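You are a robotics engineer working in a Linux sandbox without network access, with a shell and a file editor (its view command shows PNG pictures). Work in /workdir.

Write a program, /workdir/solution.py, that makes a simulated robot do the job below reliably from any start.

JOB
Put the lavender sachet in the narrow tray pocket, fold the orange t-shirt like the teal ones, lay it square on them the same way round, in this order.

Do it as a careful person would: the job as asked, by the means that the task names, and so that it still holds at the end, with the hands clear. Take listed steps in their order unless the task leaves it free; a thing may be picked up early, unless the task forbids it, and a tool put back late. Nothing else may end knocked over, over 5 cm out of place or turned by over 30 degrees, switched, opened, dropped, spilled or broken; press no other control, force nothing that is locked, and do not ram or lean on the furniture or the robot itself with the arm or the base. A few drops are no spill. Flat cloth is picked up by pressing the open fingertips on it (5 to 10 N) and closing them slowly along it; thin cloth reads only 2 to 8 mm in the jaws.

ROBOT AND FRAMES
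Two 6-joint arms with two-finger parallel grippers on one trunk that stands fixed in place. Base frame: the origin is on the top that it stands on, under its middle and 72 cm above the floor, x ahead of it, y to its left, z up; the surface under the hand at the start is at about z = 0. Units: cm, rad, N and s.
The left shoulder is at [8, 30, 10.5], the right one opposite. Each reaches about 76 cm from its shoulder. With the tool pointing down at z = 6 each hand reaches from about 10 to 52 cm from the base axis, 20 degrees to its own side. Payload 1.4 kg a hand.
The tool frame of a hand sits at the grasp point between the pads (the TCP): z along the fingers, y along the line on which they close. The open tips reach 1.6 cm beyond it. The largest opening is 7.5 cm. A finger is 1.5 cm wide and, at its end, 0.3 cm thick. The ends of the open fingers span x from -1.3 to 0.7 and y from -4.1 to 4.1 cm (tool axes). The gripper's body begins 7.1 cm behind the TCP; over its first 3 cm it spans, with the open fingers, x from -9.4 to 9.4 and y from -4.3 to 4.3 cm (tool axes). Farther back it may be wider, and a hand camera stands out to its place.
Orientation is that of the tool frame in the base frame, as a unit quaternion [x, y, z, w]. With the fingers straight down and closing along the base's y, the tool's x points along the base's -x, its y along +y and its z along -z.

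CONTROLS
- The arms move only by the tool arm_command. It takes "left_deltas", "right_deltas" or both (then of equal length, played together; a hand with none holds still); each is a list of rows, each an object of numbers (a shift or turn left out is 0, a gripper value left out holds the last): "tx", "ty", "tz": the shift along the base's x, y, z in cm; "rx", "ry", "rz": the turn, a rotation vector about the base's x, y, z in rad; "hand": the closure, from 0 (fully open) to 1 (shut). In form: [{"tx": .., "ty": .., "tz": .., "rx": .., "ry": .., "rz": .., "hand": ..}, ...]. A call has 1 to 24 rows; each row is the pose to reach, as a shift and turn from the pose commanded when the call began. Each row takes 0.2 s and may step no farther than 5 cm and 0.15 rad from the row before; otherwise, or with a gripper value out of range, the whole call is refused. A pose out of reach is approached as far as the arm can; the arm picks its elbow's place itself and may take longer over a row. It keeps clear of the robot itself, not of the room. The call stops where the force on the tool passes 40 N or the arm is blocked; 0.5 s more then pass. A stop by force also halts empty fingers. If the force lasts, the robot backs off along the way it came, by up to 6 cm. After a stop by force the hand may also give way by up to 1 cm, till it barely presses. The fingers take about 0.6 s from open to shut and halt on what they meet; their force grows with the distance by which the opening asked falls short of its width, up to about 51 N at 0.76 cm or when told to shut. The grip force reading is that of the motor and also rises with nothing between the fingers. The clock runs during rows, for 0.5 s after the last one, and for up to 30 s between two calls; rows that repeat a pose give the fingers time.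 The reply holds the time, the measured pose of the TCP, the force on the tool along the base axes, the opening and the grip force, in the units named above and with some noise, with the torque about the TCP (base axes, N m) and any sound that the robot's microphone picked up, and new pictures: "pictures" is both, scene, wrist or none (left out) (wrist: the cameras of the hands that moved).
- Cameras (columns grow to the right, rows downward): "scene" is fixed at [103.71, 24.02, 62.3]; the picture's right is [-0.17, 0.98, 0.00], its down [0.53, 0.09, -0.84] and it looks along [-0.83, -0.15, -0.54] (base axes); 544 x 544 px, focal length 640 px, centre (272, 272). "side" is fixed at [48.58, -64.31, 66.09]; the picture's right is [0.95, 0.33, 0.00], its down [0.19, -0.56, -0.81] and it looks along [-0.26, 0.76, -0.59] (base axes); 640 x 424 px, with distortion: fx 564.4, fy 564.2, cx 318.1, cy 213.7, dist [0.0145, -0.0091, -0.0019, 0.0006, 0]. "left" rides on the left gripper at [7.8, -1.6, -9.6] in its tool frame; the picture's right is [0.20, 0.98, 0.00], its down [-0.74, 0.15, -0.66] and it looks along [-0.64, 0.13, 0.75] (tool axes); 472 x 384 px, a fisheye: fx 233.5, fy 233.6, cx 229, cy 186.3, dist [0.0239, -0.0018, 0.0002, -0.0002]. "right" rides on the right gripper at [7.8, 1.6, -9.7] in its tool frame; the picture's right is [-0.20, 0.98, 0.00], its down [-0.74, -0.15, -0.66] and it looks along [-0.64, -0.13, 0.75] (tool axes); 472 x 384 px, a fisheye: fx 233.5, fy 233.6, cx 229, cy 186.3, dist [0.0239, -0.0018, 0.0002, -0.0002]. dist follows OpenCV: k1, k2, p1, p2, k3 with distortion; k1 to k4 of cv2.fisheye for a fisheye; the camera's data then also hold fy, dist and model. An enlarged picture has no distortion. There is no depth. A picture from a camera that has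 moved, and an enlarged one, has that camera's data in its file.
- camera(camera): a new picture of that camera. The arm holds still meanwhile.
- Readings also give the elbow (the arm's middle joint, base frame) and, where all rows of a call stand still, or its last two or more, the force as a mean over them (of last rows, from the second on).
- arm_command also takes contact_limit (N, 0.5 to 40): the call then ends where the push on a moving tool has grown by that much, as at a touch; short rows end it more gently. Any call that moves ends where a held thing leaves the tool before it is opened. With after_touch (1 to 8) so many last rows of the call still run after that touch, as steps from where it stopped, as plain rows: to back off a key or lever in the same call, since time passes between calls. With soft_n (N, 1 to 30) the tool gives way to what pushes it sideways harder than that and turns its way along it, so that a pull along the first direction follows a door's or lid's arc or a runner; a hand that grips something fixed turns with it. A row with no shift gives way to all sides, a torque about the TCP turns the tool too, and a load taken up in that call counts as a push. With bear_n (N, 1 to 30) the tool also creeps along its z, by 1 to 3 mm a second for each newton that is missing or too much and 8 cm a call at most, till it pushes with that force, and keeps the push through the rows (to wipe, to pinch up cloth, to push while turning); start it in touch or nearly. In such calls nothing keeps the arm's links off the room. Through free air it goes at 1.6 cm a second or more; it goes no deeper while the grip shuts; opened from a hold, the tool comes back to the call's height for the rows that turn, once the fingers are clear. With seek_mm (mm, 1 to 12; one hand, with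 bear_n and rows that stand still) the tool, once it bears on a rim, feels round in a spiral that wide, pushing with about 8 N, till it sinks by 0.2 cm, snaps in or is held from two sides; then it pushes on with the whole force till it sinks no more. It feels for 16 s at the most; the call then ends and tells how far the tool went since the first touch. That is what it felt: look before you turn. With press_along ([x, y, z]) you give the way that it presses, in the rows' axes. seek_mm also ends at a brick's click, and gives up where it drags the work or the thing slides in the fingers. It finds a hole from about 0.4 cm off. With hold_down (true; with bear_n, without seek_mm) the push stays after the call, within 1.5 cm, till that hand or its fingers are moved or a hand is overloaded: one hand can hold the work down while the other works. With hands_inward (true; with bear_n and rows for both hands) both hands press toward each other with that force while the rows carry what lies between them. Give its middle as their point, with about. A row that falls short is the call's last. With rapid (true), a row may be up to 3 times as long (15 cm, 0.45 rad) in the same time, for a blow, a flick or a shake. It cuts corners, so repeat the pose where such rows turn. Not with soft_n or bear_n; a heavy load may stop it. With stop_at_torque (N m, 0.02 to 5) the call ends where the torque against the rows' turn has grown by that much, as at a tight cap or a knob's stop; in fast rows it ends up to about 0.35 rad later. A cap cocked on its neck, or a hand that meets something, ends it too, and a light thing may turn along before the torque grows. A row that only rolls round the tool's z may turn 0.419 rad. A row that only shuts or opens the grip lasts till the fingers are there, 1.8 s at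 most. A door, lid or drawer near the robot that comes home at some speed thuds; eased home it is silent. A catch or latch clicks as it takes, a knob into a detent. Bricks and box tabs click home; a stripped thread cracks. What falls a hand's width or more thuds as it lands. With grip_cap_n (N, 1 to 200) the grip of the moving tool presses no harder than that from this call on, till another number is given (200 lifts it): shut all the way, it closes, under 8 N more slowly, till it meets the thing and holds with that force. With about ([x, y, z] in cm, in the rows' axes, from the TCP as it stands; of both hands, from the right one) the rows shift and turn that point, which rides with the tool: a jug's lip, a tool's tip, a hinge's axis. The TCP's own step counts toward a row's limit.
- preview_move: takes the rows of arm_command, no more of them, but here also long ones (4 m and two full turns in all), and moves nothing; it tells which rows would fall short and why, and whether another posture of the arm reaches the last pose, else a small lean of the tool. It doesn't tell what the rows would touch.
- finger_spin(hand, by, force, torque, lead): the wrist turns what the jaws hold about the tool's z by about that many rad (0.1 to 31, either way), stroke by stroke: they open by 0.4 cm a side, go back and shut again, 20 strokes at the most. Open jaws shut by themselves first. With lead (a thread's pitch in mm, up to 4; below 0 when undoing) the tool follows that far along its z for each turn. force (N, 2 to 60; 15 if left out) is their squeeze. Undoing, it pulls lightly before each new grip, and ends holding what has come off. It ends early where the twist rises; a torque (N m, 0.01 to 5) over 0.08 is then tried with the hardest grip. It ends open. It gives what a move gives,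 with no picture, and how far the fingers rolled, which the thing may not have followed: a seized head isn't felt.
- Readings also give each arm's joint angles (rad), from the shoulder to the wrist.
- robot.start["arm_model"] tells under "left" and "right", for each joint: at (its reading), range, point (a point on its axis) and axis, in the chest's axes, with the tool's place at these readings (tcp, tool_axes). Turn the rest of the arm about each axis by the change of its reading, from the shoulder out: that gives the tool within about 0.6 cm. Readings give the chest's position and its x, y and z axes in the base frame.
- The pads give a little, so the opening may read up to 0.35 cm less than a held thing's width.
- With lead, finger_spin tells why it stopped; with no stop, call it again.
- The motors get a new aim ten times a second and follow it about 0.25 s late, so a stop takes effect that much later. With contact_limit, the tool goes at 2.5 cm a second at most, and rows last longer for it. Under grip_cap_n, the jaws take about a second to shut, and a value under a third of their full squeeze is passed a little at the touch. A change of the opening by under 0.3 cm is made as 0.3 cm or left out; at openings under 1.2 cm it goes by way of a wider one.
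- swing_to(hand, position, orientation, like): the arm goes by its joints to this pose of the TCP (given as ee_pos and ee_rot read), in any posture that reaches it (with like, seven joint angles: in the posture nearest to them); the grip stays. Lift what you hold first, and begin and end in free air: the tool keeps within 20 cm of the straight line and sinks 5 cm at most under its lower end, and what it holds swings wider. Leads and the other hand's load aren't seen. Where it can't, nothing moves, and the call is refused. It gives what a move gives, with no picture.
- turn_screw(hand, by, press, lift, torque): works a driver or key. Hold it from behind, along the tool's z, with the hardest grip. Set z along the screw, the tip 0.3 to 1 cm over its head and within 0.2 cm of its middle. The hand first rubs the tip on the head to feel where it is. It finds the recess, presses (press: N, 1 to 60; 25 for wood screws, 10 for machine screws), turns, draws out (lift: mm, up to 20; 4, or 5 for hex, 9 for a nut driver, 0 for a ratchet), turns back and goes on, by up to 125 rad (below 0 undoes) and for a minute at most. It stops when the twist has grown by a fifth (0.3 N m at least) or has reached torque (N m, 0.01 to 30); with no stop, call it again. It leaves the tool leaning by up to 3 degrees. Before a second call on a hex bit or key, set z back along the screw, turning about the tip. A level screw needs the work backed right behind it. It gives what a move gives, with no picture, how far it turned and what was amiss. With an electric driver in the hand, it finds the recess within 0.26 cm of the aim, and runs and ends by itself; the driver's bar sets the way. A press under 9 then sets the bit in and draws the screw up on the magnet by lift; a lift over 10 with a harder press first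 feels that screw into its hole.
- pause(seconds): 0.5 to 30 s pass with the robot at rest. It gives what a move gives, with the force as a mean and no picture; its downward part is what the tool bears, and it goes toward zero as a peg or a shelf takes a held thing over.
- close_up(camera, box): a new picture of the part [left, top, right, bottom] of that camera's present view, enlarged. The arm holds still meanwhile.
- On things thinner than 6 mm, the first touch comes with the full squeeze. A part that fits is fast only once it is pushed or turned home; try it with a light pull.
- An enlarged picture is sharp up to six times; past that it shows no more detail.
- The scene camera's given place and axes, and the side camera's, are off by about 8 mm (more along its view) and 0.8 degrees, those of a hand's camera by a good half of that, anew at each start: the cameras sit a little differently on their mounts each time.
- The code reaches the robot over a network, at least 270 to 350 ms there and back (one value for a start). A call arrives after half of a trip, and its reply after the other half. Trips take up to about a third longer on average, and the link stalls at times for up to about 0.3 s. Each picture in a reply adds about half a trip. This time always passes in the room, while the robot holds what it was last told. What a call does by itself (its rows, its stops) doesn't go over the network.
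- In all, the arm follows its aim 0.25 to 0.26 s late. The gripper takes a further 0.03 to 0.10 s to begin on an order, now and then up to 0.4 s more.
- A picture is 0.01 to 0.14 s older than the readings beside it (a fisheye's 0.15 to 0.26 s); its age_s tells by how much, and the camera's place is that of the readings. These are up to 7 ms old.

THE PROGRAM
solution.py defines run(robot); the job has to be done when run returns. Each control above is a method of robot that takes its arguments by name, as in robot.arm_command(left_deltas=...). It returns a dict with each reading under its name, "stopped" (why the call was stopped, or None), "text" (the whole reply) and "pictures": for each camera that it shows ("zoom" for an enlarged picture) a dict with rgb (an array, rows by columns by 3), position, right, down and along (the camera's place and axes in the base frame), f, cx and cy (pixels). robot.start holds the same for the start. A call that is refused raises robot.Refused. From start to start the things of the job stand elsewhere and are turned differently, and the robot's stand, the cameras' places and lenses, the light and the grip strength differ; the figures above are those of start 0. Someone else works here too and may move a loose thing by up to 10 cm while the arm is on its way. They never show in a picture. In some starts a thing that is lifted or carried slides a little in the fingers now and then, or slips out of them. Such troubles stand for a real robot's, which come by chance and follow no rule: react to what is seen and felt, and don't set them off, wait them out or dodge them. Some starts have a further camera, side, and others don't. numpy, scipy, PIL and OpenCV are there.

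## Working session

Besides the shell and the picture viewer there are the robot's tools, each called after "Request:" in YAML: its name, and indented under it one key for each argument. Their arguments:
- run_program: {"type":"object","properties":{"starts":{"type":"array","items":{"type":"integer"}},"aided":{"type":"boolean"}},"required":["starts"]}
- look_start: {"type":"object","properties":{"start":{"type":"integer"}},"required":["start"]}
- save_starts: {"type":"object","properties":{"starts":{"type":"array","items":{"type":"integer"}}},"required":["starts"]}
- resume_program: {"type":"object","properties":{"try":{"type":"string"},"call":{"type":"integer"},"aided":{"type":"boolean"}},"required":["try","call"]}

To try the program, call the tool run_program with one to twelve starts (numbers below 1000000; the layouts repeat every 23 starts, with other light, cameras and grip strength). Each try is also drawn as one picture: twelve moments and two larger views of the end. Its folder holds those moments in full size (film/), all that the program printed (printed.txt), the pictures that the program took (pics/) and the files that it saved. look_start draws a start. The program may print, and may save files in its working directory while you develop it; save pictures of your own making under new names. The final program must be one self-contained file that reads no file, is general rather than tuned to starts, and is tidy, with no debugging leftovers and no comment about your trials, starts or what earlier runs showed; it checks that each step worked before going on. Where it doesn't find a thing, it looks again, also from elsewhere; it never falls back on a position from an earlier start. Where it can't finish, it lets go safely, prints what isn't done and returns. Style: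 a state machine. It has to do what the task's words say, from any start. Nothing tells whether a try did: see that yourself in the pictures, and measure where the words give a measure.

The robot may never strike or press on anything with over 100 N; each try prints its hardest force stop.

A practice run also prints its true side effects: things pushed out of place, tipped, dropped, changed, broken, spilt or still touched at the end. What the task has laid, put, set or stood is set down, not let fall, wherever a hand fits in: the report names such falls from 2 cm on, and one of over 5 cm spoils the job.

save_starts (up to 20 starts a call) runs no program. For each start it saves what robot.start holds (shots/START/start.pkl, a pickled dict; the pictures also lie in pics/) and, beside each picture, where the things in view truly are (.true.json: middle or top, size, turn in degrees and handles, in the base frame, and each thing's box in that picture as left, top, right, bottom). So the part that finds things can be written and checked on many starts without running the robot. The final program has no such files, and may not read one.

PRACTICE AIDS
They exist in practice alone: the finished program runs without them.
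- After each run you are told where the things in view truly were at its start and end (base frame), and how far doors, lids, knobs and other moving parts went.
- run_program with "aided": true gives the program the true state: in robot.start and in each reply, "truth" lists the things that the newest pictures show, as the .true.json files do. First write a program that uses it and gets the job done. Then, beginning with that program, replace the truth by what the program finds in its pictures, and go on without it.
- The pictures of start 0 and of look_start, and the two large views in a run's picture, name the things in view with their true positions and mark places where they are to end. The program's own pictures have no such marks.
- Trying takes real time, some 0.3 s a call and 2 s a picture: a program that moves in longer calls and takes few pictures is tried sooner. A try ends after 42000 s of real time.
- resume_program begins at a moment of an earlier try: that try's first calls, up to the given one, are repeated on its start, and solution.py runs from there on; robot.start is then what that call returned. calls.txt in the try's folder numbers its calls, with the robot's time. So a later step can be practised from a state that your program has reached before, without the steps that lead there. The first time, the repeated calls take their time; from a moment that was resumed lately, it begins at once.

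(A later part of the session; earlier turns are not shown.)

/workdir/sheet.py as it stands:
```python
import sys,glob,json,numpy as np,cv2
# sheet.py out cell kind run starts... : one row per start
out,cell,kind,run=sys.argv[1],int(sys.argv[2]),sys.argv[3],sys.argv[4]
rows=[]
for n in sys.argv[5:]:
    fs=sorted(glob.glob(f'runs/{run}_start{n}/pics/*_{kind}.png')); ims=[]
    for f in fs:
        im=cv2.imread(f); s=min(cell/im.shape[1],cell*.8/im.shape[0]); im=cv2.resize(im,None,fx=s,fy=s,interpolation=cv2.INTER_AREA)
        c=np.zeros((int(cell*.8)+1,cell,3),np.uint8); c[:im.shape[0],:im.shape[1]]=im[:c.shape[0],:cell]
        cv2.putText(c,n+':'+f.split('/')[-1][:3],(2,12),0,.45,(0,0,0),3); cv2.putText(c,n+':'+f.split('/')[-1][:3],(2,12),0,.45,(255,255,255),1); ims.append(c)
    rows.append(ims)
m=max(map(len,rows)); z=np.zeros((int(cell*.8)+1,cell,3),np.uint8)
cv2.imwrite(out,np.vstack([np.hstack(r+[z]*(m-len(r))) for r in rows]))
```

Request:
run_program:
  starts: [0,1,2,3,4,5,8,10,12,14,20,15]
  aided: true

```text
start 0: the program ran to its end; ended at 262 s after 73 calls; force stops 0; side effects: guest tee is still touched; picture: runs/014_start0/film.png
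truly, at the start (base frame, cm): lavender sachet middle [51.0, 12.0, 1.1], turned 100.0 degrees; narrow tray pocket top [47.3, 30.2, 0.6], turned 91.0 degrees; orange t-shirt middle [28.8, -18.3, 3.2], its own corners (two of the hem, then the upper outer ends) [[36.7, -18.8, 0.1], [29.4, -18.7, 0.1], [25.1, -7.9, 0.1], [33.3, -26.6, 0.1]], the middle of its top edge [20.7, -15.1, 0.5], 21% lying open; folded teal t-shirt middle [30.9, 29.8, 3.7], turned 91.0 degrees; laundry tray middle [34.1, 30.0, 1.2], turned 91.0 degrees; folded teal t-shirt middle [30.6, 30.1, 1.6], turned 90.0 degrees
truly, at the end (base frame, cm): lavender sachet middle [46.6, 29.4, 2.5], turned 89.0 degrees; narrow tray pocket top [47.3, 30.2, 0.6], turned 91.0 degrees; orange t-shirt middle [33.4, 8.1, 10.0], its own corners (two of the hem, then the upper outer ends) [[31.1, -3.4, 0.6], [35.1, 7.1, 0.1], [31.4, 20.6, 5.9], [27.7, 1.2, 10.7]], the middle of its top edge [28.8, 7.8, 19.2], 18% lying open; folded teal t-shirt middle [30.9, 29.8, 3.7], turned 91.0 degrees; folded teal t-shirt middle [30.6, 30.1, 1.6], turned 90.0 degrees; laundry tray middle [34.1, 30.0, 1.2], turned 91.0 degrees
spread_by_sleeves: the fingers keep closing on nothing
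spread_by_sleeves: the fingers keep closing on nothing
spread_by_sleeves: the fingers keep closing on nothing
spread_by_sleeves: the fingers keep closing on nothing
time limit

start 1: the program ran to its end; ended at 184 s after 62 calls; force stops 0; side effects: none; picture: runs/014_start1/film.png
truly, at the start (base frame, cm): lavender sachet middle [50.2, 17.1, 1.1], turned 96.0 degrees; narrow tray pocket top [44.6, 34.4, 0.6], turned 84.0 degrees; orange t-shirt middle [34.2, -14.9, 3.2], its own corners (two of the hem, then the upper outer ends) [[42.0, -13.5, 0.1], [34.9, -15.1, 0.1], [28.2, -5.6, 0.1], [40.5, -21.9, 0.1]], the middle of its top edge [25.6, -13.6, 0.5], 21% lying open; laundry tray middle [31.4, 35.8, 1.2], turned 84.0 degrees; folded teal t-shirt middle [28.3, 35.9, 3.7], turned 84.0 degrees; folded teal t-shirt middle [28.2, 36.8, 1.6], turned 83.0 degrees; bulb guard middle [35.7, -28.3, -32.5], turned 90.0 degrees
truly, at the end (base frame, cm): lavender sachet middle [44.2, 35.4, 1.7], turned 86.0 degrees; narrow tray pocket top [44.4, 35.2, 0.6], turned 86.0 degrees; orange t-shirt middle [38.1, 0.6, 0.7], its own corners (two of the hem, then the upper outer ends) [[16.1, -12.9, 0.2], [19.7, 3.5, 1.6], [45.0, 12.2, 2.9], [46.4, -16.6, 0.1]], the middle of its top edge [57.6, 3.8, 0.2], 72% lying open; folded teal t-shirt middle [28.0, 36.3, 3.7], turned 86.0 degrees; folded teal t-shirt middle [27.9, 37.1, 1.6], turned 85.0 degrees; laundry tray middle [31.2, 36.3, 1.2], turned 86.0 degrees
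fold_sides: the fingers keep closing on nothing
fold_sides: a hand fell short
fold_sides: a hand fell short
fold_sides: a hand fell short
fold_sides: a hand fell short
fold_sides: a hand fell short
Not done: fold the t-shirt; lay it on the pile

start 2: the program ran to its end; ended at 264 s after 72 calls; force stops 0; side effects: guest tee is still touched; picture: runs/014_start2/film.png
truly, at the start (base frame, cm): lavender sachet middle [51.3, 0.7, 1.1], turned 85.0 degrees; narrow tray pocket top [47.5, 21.4, 0.6], turned 92.0 degrees; orange t-shirt middle [36.3, -31.3, 3.2], its own corners (two of the hem, then the upper outer ends) [[44.1, -29.8, 0.1], [37.0, -31.5, 0.1], [30.1, -22.1, 0.1], [42.8, -38.2, 0.1]], the middle of its top edge [27.7, -30.1, 0.5], 20% lying open; folded teal t-shirt middle [31.2, 20.6, 3.7], turned 92.0 degrees; laundry tray middle [34.3, 20.9, 1.2], turned 92.0 degrees; folded teal t-shirt middle [30.7, 20.9, 1.6], turned 91.0 degrees
truly, at the end (base frame, cm): lavender sachet middle [47.3, 21.7, 1.7], turned 91.0 degrees; narrow tray pocket top [47.6, 21.4, 0.6], turned 92.0 degrees; orange t-shirt middle [33.0, 1.0, 13.3], its own corners (two of the hem, then the upper outer ends) [[25.2, -4.8, 0.2], [34.5, -2.4, 0.2], [29.3, 8.0, 8.0], [33.4, 1.0, 5.0]], the middle of its top edge [29.1, -2.1, 22.3], 16% lying open; folded teal t-shirt middle [31.2, 20.7, 3.7], turned 92.0 degrees; folded teal t-shirt middle [30.7, 20.9, 1.6], turned 91.0 degrees; laundry tray middle [34.3, 21.0, 1.2], turned 92.0 degrees; rod stand middle [30.5, -25.0, -29.4], turned 90.0 degrees; tap pin middle [38.7, -5.0, -30.8], turned 90.0 degrees; cone disc middle [34.6, 2.1, -34.2], turned 90.0 degrees; dryer lid middle [38.7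, -25.0, -34.2], turned 90.0 degrees
spread_by_sleeves: the fingers keep closing on nothing
spread_by_sleeves: the fingers keep closing on nothing
spread_by_sleeves: the fingers keep closing on nothing
spread_by_sleeves: the fingers keep closing on nothing
time limit

start 3: the program ran to its end; ended at 252 s after 85 calls; force stops 7, the hardest at 44 N; side effects: none; picture: runs/014_start3/film.png
truly, at the start (base frame, cm): lavender sachet middle [48.7, 11.8, 1.1], turned 84.0 degrees; narrow tray pocket top [46.7, 31.2, 0.6], turned 94.0 degrees; orange t-shirt middle [37.5, -20.8, 3.2], its own corners (two of the hem, then the upper outer ends) [[45.4, -20.7, 0.1], [38.1, -21.2, 0.1], [33.0, -10.7, 0.1], [42.6, -28.8, 0.1]], the middle of its top edge [29.2, -18.2, 0.5], 20% lying open; folded teal t-shirt middle [30.4, 29.9, 3.7], turned 94.0 degrees; laundry tray middle [33.5, 30.3, 1.2], turned 94.0 degrees; folded teal t-shirt middle [29.9, 30.0, 1.6], turned 93.0 degrees
truly, at the end (base frame, cm): lavender sachet middle [47.0, 32.2, 1.7], turned 95.0 degrees; narrow tray pocket top [46.8, 31.2, 0.6], turned 94.0 degrees; orange t-shirt middle [26.4, -4.2, 1.2], its own corners (two of the hem, then the upper outer ends) [[17.9, -9.5, 0.9], [20.0, 1.1, 0.8], [25.8, -0.8, 0.9], [27.3, -9.9, 0.5]], the middle of its top edge [14.6, -5.3, 0.2], 33% lying open; folded teal t-shirt middle [30.4, 29.9, 3.7], turned 94.0 degrees; folded teal t-shirt middle [29.9, 30.0, 1.6], turned 93.0 degrees; laundry tray middle [33.6, 30.3, 1.2], turned 94.0 degrees
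stack: stopped in row 9 (left hand): the force on the tool passed its limit at 40 N (the readings are from after the stop); the commanded pose is now the measured one
stack: stopped in row 10 (left hand): the force on the tool passed its limit at 40 N (the readings are from after the stop); the commanded pose is now the measured one
stack: stopped in row 10 (right hand): the force on the tool passed its limit at 44 N (the readings are from after the stop); the commanded pose is now the measured one
stack: stopped in row 9 (left hand): the force on the tool passed its limit at 40 N (the readings are from after the stop); the commanded pose is now the measured one
stack: stopped in row 9 (left hand): the force on the tool passed its limit at 40 N (the readings are from after the stop); the commanded pose is now the measured one
stack: stopped in row 10 (left hand): the force on the tool passed its limit at 40 N (the readings are from after the stop); the commanded pose is now the measured one
stack: stopped in row 9 (left hand): the force on the tool passed its limit at 40 N (the readings are from after the stop); the commanded pose is now the measured one
Not done: lay it on the pile

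start 4: the program ran to its end; ended at 150 s after 49 calls; force stops 0; side effects: none; picture: runs/014_start4/film.png
truly, at the start (base frame, cm): lavender sachet middle [48.6, 10.5, 1.1], turned 80.0 degrees; narrow tray pocket top [46.8, 30.7, 0.6], turned 91.0 degrees; orange t-shirt middle [31.5, -18.8, 3.2], its own corners (two of the hem, then the upper outer ends) [[38.9, -21.7, 0.1], [32.0, -19.4, 0.1], [31.2, -7.8, 0.1], [33.3, -28.1, 0.1]], the middle of its top edge [24.9, -13.2, 0.5], 21% lying open; folded teal t-shirt middle [30.5, 30.1, 3.7], turned 92.0 degrees; laundry tray middle [33.6, 30.4, 1.2], turned 91.0 degrees; folded teal t-shirt middle [30.0, 30.4, 1.6], turned 91.0 degrees
truly, at the end (base frame, cm): lavender sachet middle [46.1, 30.7, 2.5], turned 93.0 degrees; narrow tray pocket top [46.8, 30.7, 0.6], turned 91.0 degrees; orange t-shirt middle [38.3, -4.1, 0.7], its own corners (two of the hem, then the upper outer ends) [[16.9, -18.2, 0.2], [17.6, 10.2, 0.2], [46.3, 11.1, 0.1], [48.3, -19.8, 0.1]], the middle of its top edge [54.8, -3.0, 0.1], 87% lying open; folded teal t-shirt middle [30.5, 30.1, 3.7], turned 92.0 degrees; folded teal t-shirt middle [30.0, 30.4, 1.6], turned 91.0 degrees; laundry tray middle [33.6, 30.4, 1.2], turned 91.0 degrees
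fold_sides: stopped in row 10 (left hand): the arm was blocked (arm near the other arm); the commanded pose is now the measured one
fold_sides: a hand fell short
fold_sides: a hand fell short
fold_sides: a hand fell short
fold_sides: a hand fell short
fold_sides: a hand fell short
fold_sides: a hand fell short
Not done: fold the t-shirt; lay it on the pile

start 5: the program ran to its end; ended at 154 s after 48 calls; force stops 0; side effects: none; picture: runs/014_start5/film.png
truly, at the start (base frame, cm): lavender sachet middle [53.4, 8.0, 1.1], turned 92.0 degrees; narrow tray pocket top [49.7, 25.5, 0.6], turned 87.0 degrees; orange t-shirt middle [36.6, -24.0, 3.2], its own corners (two of the hem, then the upper outer ends) [[44.5, -24.0, 0.1], [37.2, -24.4, 0.1], [32.1, -13.9, 0.1], [41.7, -32.0, 0.1]], the middle of its top edge [28.3, -21.3, 0.5], 21% lying open; folded teal t-shirt middle [33.4, 26.1, 3.7], turned 88.0 degrees; laundry tray middle [36.5, 26.2, 1.2], turned 87.0 degrees; folded teal t-shirt middle [33.2, 26.7, 1.6], turned 87.0 degrees
truly, at the end (base frame, cm): lavender sachet middle [49.2, 25.8, 1.7], turned 88.0 degrees; narrow tray pocket top [49.7, 25.5, 0.6], turned 87.0 degrees; orange t-shirt middle [42.0, -8.1, 0.5], its own corners (two of the hem, then the upper outer ends) [[19.9, -22.3, 0.2], [20.7, 7.5, 0.7], [50.7, 8.3, 0.7], [51.4, -22.1, 0.1]], the middle of its top edge [60.6, -8.6, 0.2], 90% lying open; folded teal t-shirt middle [33.3, 26.1, 3.7], turned 88.0 degrees; folded teal t-shirt middle [33.1, 26.7, 1.6], turned 87.0 degrees; laundry tray middle [36.4, 26.2, 1.2], turned 87.0 degrees
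fold_sides: stopped in row 10 (left hand): the arm was blocked (arm near the other arm); the commanded pose is now the measured one
fold_sides: a hand fell short
fold_sides: a hand fell short
fold_sides: stopped in row 10 (left hand): the arm was blocked (arm near the other arm); the commanded pose is now the measured one
fold_sides: a hand fell short
fold_sides: a hand fell short
fold_sides: stopped in row 10 (left hand): the arm was blocked (arm near the other arm); the commanded pose is now the measured one
Not done: fold the t-shirt; lay it on the pile

start 8: the program ran to its end; ended at 156 s after 49 calls; force stops 0; side effects: none; picture: runs/014_start8/film.png
truly, at the start (base frame, cm): lavender sachet middle [49.2, 10.2, 1.1], turned 106.0 degrees; narrow tray pocket top [46.7, 30.5, 0.6], turned 92.0 degrees; orange t-shirt middle [35.1, -21.3, 3.2], its own corners (two of the hem, then the upper outer ends) [[43.0, -21.9, 0.1], [35.7, -21.7, 0.1], [31.5, -10.8, 0.1], [39.4, -29.7, 0.1]], the middle of its top edge [27.1, -17.9, 0.5], 20% lying open; folded teal t-shirt middle [30.3, 29.8, 3.7], turned 92.0 degrees; laundry tray middle [33.4, 30.1, 1.2], turned 92.0 degrees; folded teal t-shirt middle [29.8, 30.1, 1.6], turned 91.0 degrees
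truly, at the end (base frame, cm): lavender sachet middle [46.7, 30.1, 1.7], turned 92.0 degrees; narrow tray pocket top [46.6, 30.5, 0.6], turned 92.0 degrees; orange t-shirt middle [38.4, -4.9, 0.5], its own corners (two of the hem, then the upper outer ends) [[16.2, -19.5, 0.4], [17.2, 10.5, 0.2], [47.0, 10.8, 0.6], [47.5, -20.0, 0.1]], the middle of its top edge [57.9, -4.8, 0.2], 92% lying open; folded teal t-shirt middle [30.3, 29.8, 3.7], turned 92.0 degrees; folded teal t-shirt middle [29.8, 30.1, 1.6], turned 91.0 degrees; laundry tray middle [33.4, 30.1, 1.2], turned 92.0 degrees
fold_sides: stopped in row 10 (left hand): the arm was blocked (arm near the other arm); the commanded pose is now the measured one
fold_sides: a hand fell short
fold_sides: a hand fell short
fold_sides: a hand fell short
fold_sides: a hand fell short
fold_sides: a hand fell short
fold_sides: a hand fell short
Not done: fold the t-shirt; lay it on the pile

start 10: the program ran to its end; ended at 262 s after 84 calls; force stops 5, the hardest at 40 N; side effects: none; picture: runs/014_start10/film.png
truly, at the start (base frame, cm): lavender sachet middle [53.1, 7.5, 1.1], turned 98.0 degrees; narrow tray pocket top [49.9, 24.5, 0.6], turned 87.0 degrees; orange t-shirt middle [32.9, -22.5, 3.2], its own corners (two of the hem, then the upper outer ends) [[40.8, -21.9, 0.1], [33.6, -22.9, 0.1], [27.7, -12.8, 0.1], [38.6, -30.1, 0.1]], the middle of its top edge [24.5, -20.5, 0.5], 21% lying open; folded teal t-shirt middle [33.5, 25.1, 3.7], turned 88.0 degrees; laundry tray middle [36.6, 25.2, 1.2], turned 87.0 degrees; folded teal t-shirt middle [33.3, 25.7, 1.6], turned 87.0 degrees
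truly, at the end (base frame, cm): lavender sachet middle [49.0, 24.3, 1.7], turned 88.0 degrees; narrow tray pocket top [49.8, 24.5, 0.6], turned 87.0 degrees; orange t-shirt middle [29.8, -10.9, 1.3], its own corners (two of the hem, then the upper outer ends) [[23.1, -17.7, 0.9], [24.0, -7.0, 0.8], [29.7, -6.1, 0.5], [27.7, -14.8, 0.5]], the middle of its top edge [17.8, -11.4, 0.2], 32% lying open; folded teal t-shirt middle [33.5, 25.1, 3.7], turned 88.0 degrees; folded teal t-shirt middle [33.3, 25.7, 1.6], turned 87.0 degrees; laundry tray middle [36.6, 25.2, 1.2], turned 87.0 degrees
stack: stopped in row 9 (left hand): the force on the tool passed its limit at 40 N (the readings are from after the stop); the commanded pose is now the measured one
stack: stopped in row 9 (left hand): the force on the tool passed its limit at 40 N (the readings are from after the stop); the commanded pose is now the measured one
stack: stopped in row 9 (left hand): the force on the tool passed its limit at 40 N (the readings are from after the stop); the commanded pose is now the measured one
stack: stopped in row 9 (left hand): the force on the tool passed its limit at 40 N (the readings are from after the stop); the commanded pose is now the measured one
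stack: stopped in row 9 (left hand): the force on the tool passed its limit at 40 N (the readings are from after the stop); the commanded pose is now the measured one
time limit

start 12: the program ran to its end; ended at 181 s after 59 calls; force stops 0; side effects: none; picture: runs/014_start12/film.png
truly, at the start (base frame, cm): lavender sachet middle [52.0, 20.3, 1.1], turned 111.0 degrees; narrow tray pocket top [45.1, 40.8, 0.6], turned 90.0 degrees; orange t-shirt middle [38.5, -10.6, 3.2], its own corners (two of the hem, then the upper outer ends) [[46.1, -12.9, 0.1], [39.0, -11.1, 0.1], [37.3, 0.4, 0.1], [40.9, -19.7, 0.1]], the middle of its top edge [31.4, -5.5, 0.5], 20% lying open; laundry tray middle [31.9, 40.8, 1.2], turned 90.0 degrees; folded teal t-shirt middle [28.7, 40.6, 3.7], turned 90.0 degrees; folded teal t-shirt middle [28.5, 41.0, 1.6], turned 89.0 degrees
truly, at the end (base frame, cm): lavender sachet middle [44.7, 40.3, 1.7], turned 93.0 degrees; narrow tray pocket top [45.1, 40.8, 0.6], turned 90.0 degrees; orange t-shirt middle [37.8, 0.8, 0.7], its own corners (two of the hem, then the upper outer ends) [[15.6, -10.8, 1.0], [18.1, 3.8, 1.2], [46.1, 7.8, 2.1], [45.7, -13.6, 0.1]], the middle of its top edge [57.3, 4.8, 0.2], 66% lying open; folded teal t-shirt middle [28.7, 40.6, 3.7], turned 90.0 degrees; folded teal t-shirt middle [28.4, 41.0, 1.6], turned 89.0 degrees; laundry tray middle [31.8, 40.8, 1.2], turned 90.0 degrees
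fold_sides: a hand fell short
letting go: a hand fell short
fold_sides: a hand fell short
letting go: a hand fell short
fold_sides: a hand fell short
fold_sides: a hand fell short
fold_sides: a hand fell short
fold_sides: a hand fell short
Not done: fold the t-shirt; lay it on the pile

start 14: the program ran to its end; ended at 252 s after 76 calls; force stops 7, the hardest at 48 N; side effects: none; picture: runs/014_start14/film.png
truly, at the start (base frame, cm): lavender sachet middle [48.5, 13.9, 1.1], turned 78.0 degrees; narrow tray pocket top [45.1, 35.9, 0.6], turned 91.0 degrees; orange t-shirt middle [34.5, -16.4, 3.2], its own corners (two of the hem, then the upper outer ends) [[42.2, -18.3, 0.1], [35.1, -17.0, 0.1], [32.7, -5.5, 0.1], [37.5, -25.4, 0.1]], the middle of its top edge [27.2, -11.8, 0.5], 21% lying open; laundry tray middle [31.9, 35.7, 1.2], turned 91.0 degrees; folded teal t-shirt middle [28.7, 35.4, 3.7], turned 91.0 degrees; folded teal t-shirt middle [28.4, 35.7, 1.6], turned 90.0 degrees
truly, at the end (base frame, cm): lavender sachet middle [44.6, 36.4, 1.7], turned 94.0 degrees; narrow tray pocket top [45.0, 35.9, 0.6], turned 91.0 degrees; orange t-shirt middle [27.5, 0.5, 1.4], its own corners (two of the hem, then the upper outer ends) [[19.1, -4.7, 1.3], [19.9, 2.2, 1.7], [26.1, 7.7, 1.0], [32.1, -10.1, 0.7]], the middle of its top edge [16.2, 0.8, 0.2], 28% lying open; folded teal t-shirt middle [28.7, 35.4, 3.7], turned 91.0 degrees; folded teal t-shirt middle [28.3, 35.7, 1.6], turned 90.0 degrees; laundry tray middle [31.8, 35.7, 1.2], turned 91.0 degrees
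fold_sides: a hand fell short
letting go: a hand fell short
fold_sides: a hand fell short
letting go: a hand fell short
stack: stopped in row 11 (right hand): the force on the tool passed its limit at 46 N (the readings are from after the stop); the commanded pose is now the measured one
stack: stopped in row 10 (left hand): the force on the tool passed its limit at 46 N (the readings are from after the stop); the commanded pose is now the measured one
stack: stopped in row 10 (left hand): the force on the tool passed its limit at 47 N (the readings are from after the stop); the commanded pose is now the measured one
stack: stopped in row 10 (left hand): the force on the tool passed its limit at 46 N (the readings are from after the stop); the commanded pose is now the measured one
stack: stopped in row 9 (right hand): the force on the tool passed its limit at 40 N (the readings are from after the stop); the commanded pose is now the measured one
stack: stopped in row 9 (left hand): the force on the tool passed its limit at 48 N (the readings are from after the stop); the commanded pose is now the measured one
stack: stopped in row 10 (left hand): the force on the tool passed its limit at 47 N (the readings are from after the stop); the commanded pose is now the measured one
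Not done: lay it on the pile

start 20: the program ran to its end; ended at 261 s after 85 calls; force stops 0; side effects: none; picture: runs/014_start20/film.png
truly, at the start (base frame, cm): lavender sachet middle [50.1, 20.9, 1.1], turned 99.0 degrees; narrow tray pocket top [45.3, 39.5, 0.6], turned 87.0 degrees; orange t-shirt middle [35.1, -10.7, 3.2], its own corners (two of the hem, then the upper outer ends) [[42.9, -9.2, 0.1], [35.8, -10.9, 0.1], [29.0, -1.5, 0.1], [41.5, -17.6, 0.1]], the middle of its top edge [26.5, -9.5, 0.5], 21% lying open; laundry tray middle [32.1, 40.2, 1.2], turned 87.0 degrees; folded teal t-shirt middle [28.9, 40.2, 3.7], turned 88.0 degrees; folded teal t-shirt middle [28.7, 40.8, 1.6], turned 87.0 degrees
truly, at the end (base frame, cm): lavender sachet middle [45.4, 40.4, 1.7], turned 89.0 degrees; narrow tray pocket top [45.3, 39.5, 0.6], turned 87.0 degrees; orange t-shirt middle [35.5, -11.9, 1.2], its own corners (two of the hem, then the upper outer ends) [[15.0, -17.9, 0.2], [25.6, -22.4, 1.6], [37.7, -5.8, 3.2], [45.4, -11.1, 0.5]], the middle of its top edge [47.7, 2.5, 0.2], 44% lying open; laundry tray middle [32.1, 40.2, 1.2], turned 87.0 degrees; folded teal t-shirt middle [28.9, 40.2, 3.7], turned 88.0 degrees; folded teal t-shirt middle [28.7, 40.8, 1.6], turned 87.0 degrees; cone disc middle [42.7, 22.1, -34.2], turned 90.0 degrees; rubber ring middle [42.7, 30.2, -34.8], turned 90.0 degrees; bowl bottom middle [42.7, 38.3, -32.2], turned 90.0 degrees
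fold_sides: a hand fell short
letting go: a hand fell short
fold_sides: the fingers keep closing on nothing
fold_sides: the fingers keep closing on nothing
fold_sides: the fingers keep closing on nothing
fold_sides: the fingers keep closing on nothing
fold_sides: the fingers keep closing on nothing
time limit

start 15: the program ran to its end; ended at 262 s after 77 calls; force stops 3, the hardest at 40 N; side effects: guest tee is still touched; picture: runs/014_start15/film.png
truly, at the start (base frame, cm): lavender sachet middle [45.1, 24.4, 1.1], turned 85.0 degrees; narrow tray pocket top [42.0, 44.9, 0.6], turned 89.0 degrees; orange t-shirt middle [35.1, -3.1, 3.2], its own corners (two of the hem, then the upper outer ends) [[42.8, -1.0, 0.1], [35.8, -3.3, 0.1], [28.3, 5.6, 0.1], [42.0, -9.5, 0.1]], the middle of its top edge [26.4, -2.5, 0.5], 21% lying open; laundry tray middle [28.8, 45.1, 1.2], turned 89.0 degrees; folded teal t-shirt middle [25.6, 44.9, 3.7], turned 90.0 degrees; folded teal t-shirt middle [25.4, 45.4, 1.6], turned 89.0 degrees
truly, at the end (base frame, cm): lavender sachet middle [42.7, 43.8, 1.7], turned -90.0 degrees; narrow tray pocket top [42.0, 44.9, 0.6], turned 89.0 degrees; orange t-shirt middle [26.5, 43.3, 6.1], its own corners (two of the hem, then the upper outer ends) [[19.1, 38.4, 5.7], [20.4, 52.0, 6.4], [26.7, 46.4, 5.2], [28.4, 35.8, 6.5]], the middle of its top edge [14.9, 40.0, 4.9], 30% lying open; folded teal t-shirt middle [25.6, 44.9, 3.7], turned 90.0 degrees; folded teal t-shirt middle [25.4, 45.4, 1.6], turned 89.0 degrees; laundry tray middle [28.8, 45.1, 1.2], turned 89.0 degrees
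stack: stopped in row 13 (right hand): the force on the tool passed its limit at 40 N (the readings are from after the stop); the commanded pose is now the measured one
stack: stopped in row 13 (right hand): the force on the tool passed its limit at 40 N (the readings are from after the stop); the commanded pose is now the measured one
stack: stopped in row 12 (left hand): the force on the tool passed its limit at 40 N (the readings are from after the stop); the commanded pose is now the measured one
time limit
```

```bash
cd /workdir && python sheet.py /tmp/a.png 160 zoom 014 0 1 2 3 4 5 8 10 12 14 20 15 && python - <<'E'
import cv2; im=cv2.imread('/tmp/a.png'); print(im.shape); cv2.imwrite('/tmp/a.png',im[:,:1760])
E
grep -h "PILE" runs/014_start*/log.txt | paste - - | cut -c1-130; grep -h FAULT runs/014_start{1,4,12,14,20}/log.txt | cut -c1-330 | awk '!s[substr($0,1,70)]++' | head -12
```

```text
(1548, 2400, 3)
  PILE err s 2.3 t 0.1 yaw 1.0 pocket 2.3	  PILE err s -0.5 t 0.6 yaw -2.5 pocket -0.5
  PILE err s -0.6 t 0.4 yaw -1.8 pocket -0.6	  PILE err s -0.2 t -0.8 yaw 1.6 pocket -0.2
  PILE err s -0.3 t -0.4 yaw 2.4 pocket -0.3	  PILE err s -1.0 t 0.2 yaw -1.0 pocket -1.0
  PILE err s -0.6 t 0.2 yaw -0.9 pocket -0.6	  PILE err s -0.7 t 2.0 yaw -0.3 pocket -0.7
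  PILE err s -0.1 t 0.4 yaw -1.7 pocket -0.1	  PILE err s 0.8 t -0.9 yaw 0.9 pocket 0.8
  PILE err s -0.6 t -0.1 yaw 2.3 pocket -0.6	  PILE err s -0.5 t -0.0 yaw 2.4 pocket -0.6
  PILE err s -1.7 t -0.5 yaw 0.4 pocket -1.7	  PILE err s 0.9 t -0.3 yaw 1.0 pocket 0.9
  PILE err s 0.9 t -0.5 yaw 1.0 pocket 0.9	  PILE err s 1.0 t 2.0 yaw -0.1 pocket 1.1
  PILE err s 0.2 t -0.3 yaw -0.4 pocket 0.3	  PILE err s 0.3 t -0.4 yaw -0.2 pocket 0.4
  PILE err s -0.5 t 1.3 yaw -0.2 pocket -0.5	  PILE err s 0.2 t 0.8 yaw -0.5 pocket 0.2
  PILE err s -1.6 t -0.2 yaw 1.9 pocket -1.6	  PILE err s 0.4 t 0.3 yaw 2.7 pocket 0.4
  PILE err s 0.9 t -0.1 yaw 0.5 pocket 1.0	  PILE err s -0.8 t 0.2 yaw 0.1 pocket -0.7
  PILE err s -0.9 t 0.1 yaw -0.1 pocket -0.8	  PILE err s 0.4 t 0.0 yaw 0.0 pocket 0.5
  PILE err s -0.5 t 0.4 yaw 1.5 pocket -0.4	  PILE err s -0.4 t 2.3 yaw -0.4 pocket -0.4
  PILE err s 0.3 t -0.2 yaw -0.2 pocket 0.2	  PILE err s 0.4 t -0.6 yaw -0.2 pocket 0.4
  FAULT a hand fell short | time_s: 151.7 left_ee_pos: [19.31, -10.27, 9.76] left_ee_rot: [0.396, 0.916, -0.065, -0.008] left_force: [-3.8, 7.4, -3.2] left_ft_torque: [0.0, -0.04, 0.08] left_grip_width: 3.66 left_gripper_force: 0.0 left_joint angles: [1.175, 0.726, 0.0, 0.944, 1.393, 1.468, 0.363] left_elbow: [13.5, 12.0, 30.2
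  FAULT a hand fell short | time_s: 158.7 left_ee_pos: [17.0, -9.05, 9.95] left_ee_rot: [0.404, 0.915, -0.004, 0.007] left_force: [-3.0, 12.6, -4.9] left_ft_torque: [0.1, -0.07, 0.07] left_grip_width: 3.66 left_gripper_force: 0.2 left_joint angles: [1.253, 0.71, 0.0, 0.96, 1.456, 1.576, 0.422] left_elbow: [12.01, 11.69, 30.5] 
  FAULT a hand fell short | time_s: 165.6 left_ee_pos: [17.49, -10.04, 9.35] left_ee_rot: [0.405, 0.914, -0.022, 0.017] left_force: [-2.6, 11.4, -4.2] left_ft_torque: [0.03, 0.01, 0.08] left_grip_width: 3.66 left_gripper_force: 0.1 left_joint angles: [1.248, 0.714, 0.0, 0.974, 1.398, 1.566, 0.414] left_elbow: [12.1, 11.69, 30.
  FAULT a hand fell short | time_s: 172.5 left_ee_pos: [19.06, -10.25, 9.71] left_ee_rot: [0.397, 0.916, -0.065, -0.006] left_force: [-4.3, 10.4, -4.5] left_ft_torque: [0.01, -0.09, 0.05] left_grip_width: 3.66 left_gripper_force: 0.0 left_joint angles: [1.18, 0.717, 0.0, 0.96, 1.382, 1.47, 0.367] left_elbow: [13.39, 12.09, 30.
  FAULT a hand fell short | time_s: 179.5 left_ee_pos: [17.91, -9.58, 9.8] left_ee_rot: [0.382, 0.922, -0.067, -0.015] left_force: [-4.8, 12.7, -4.5] left_ft_torque: [-0.01, 0.01, 0.05] left_grip_width: 3.66 left_gripper_force: 0.0 left_joint angles: [1.19, 0.665, 0.0, 1.047, 1.354, 1.456, 0.408] left_elbow: [12.81, 12.99, 31.
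  FAULT stopped in row 10 (left hand): the arm was blocked (arm near the other arm); the commanded pose is now the measured one | time_s: 104.4 left_ee_pos: [43.01, 15.48, 11.03] left_ee_rot: [0.019, 0.99, -0.008, 0.136] left_force: [4.9, -2.2, 0.8] left_ft_torque: [-0.01, -0.02, -0.03] left_grip_width: 3.68 left_gripper_force: 
  FAULT a hand fell short | time_s: 111.4 left_ee_pos: [46.23, 14.06, 10.01] left_ee_rot: [0.015, 0.989, -0.007, 0.149] left_force: [-7.5, 2.9, -2.6] left_ft_torque: [-0.04, 0.02, -0.07] left_grip_width: 3.68 left_gripper_force: 0.1 left_joint angles: [0.379, 0.529, 0.0, 1.243, 1.086, 1.663, 0.337] left_elbow: [20.2, 24.29, 33
  FAULT a hand fell short | time_s: 118.3 left_ee_pos: [45.89, 14.17, 9.52] left_ee_rot: [0.015, 0.989, -0.001, 0.145] left_force: [-2.3, 1.2, -1.3] left_ft_torque: [-0.04, 0.12, -0.05] left_grip_width: 3.68 left_gripper_force: 0.1 left_joint angles: [0.384, 0.524, 0.0, 1.267, 1.077, 1.674, 0.34] left_elbow: [20.09, 24.29, 33.
  FAULT a hand fell short | time_s: 125.3 left_ee_pos: [45.45, 14.26, 10.22] left_ee_rot: [0.014, 0.989, -0.005, 0.147] left_force: [-8.1, 4.5, -2.5] left_ft_torque: [-0.09, 0.03, -0.05] left_grip_width: 3.68 left_gripper_force: 0.1 left_joint angles: [0.382, 0.497, 0.0, 1.281, 1.082, 1.667, 0.342] left_elbow: [19.51, 24.6, 33
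  FAULT a hand fell short | time_s: 132.2 left_ee_pos: [45.62, 14.27, 9.92] left_ee_rot: [0.016, 0.989, -0.002, 0.146] left_force: [-5.1, 2.9, -2.2] left_ft_torque: [-0.02, 0.09, -0.07] left_grip_width: 3.68 left_gripper_force: 0.0 left_joint angles: [0.384, 0.508, 0.0, 1.276, 1.08, 1.67, 0.337] left_elbow: [19.79, 24.4, 33.59
  FAULT a hand fell short | time_s: 139.1 left_ee_pos: [45.49, 14.29, 10.2] left_ee_rot: [0.013, 0.989, -0.004, 0.149] left_force: [-7.4, 3.9, -3.4] left_ft_torque: [-0.05, 0.03, -0.09] left_grip_width: 3.68 left_gripper_force: 0.0 left_joint angles: [0.382, 0.496, 0.0, 1.285, 1.079, 1.669, 0.34] left_elbow: [19.5, 24.6, 33.72
  FAULT a hand fell short | time_s: 146.1 left_ee_pos: [45.76, 14.18, 9.7] left_ee_rot: [0.016, 0.989, -0.003, 0.144] left_force: [-6.5, 4.4, -3.7] left_ft_torque: [-0.08, 0.03, -0.06] left_grip_width: 3.68 left_gripper_force: 0.1 left_joint angles: [0.382, 0.518, 0.0, 1.271, 1.08, 1.667, 0.335] left_elbow: [20.0, 24.41, 33.4]
```

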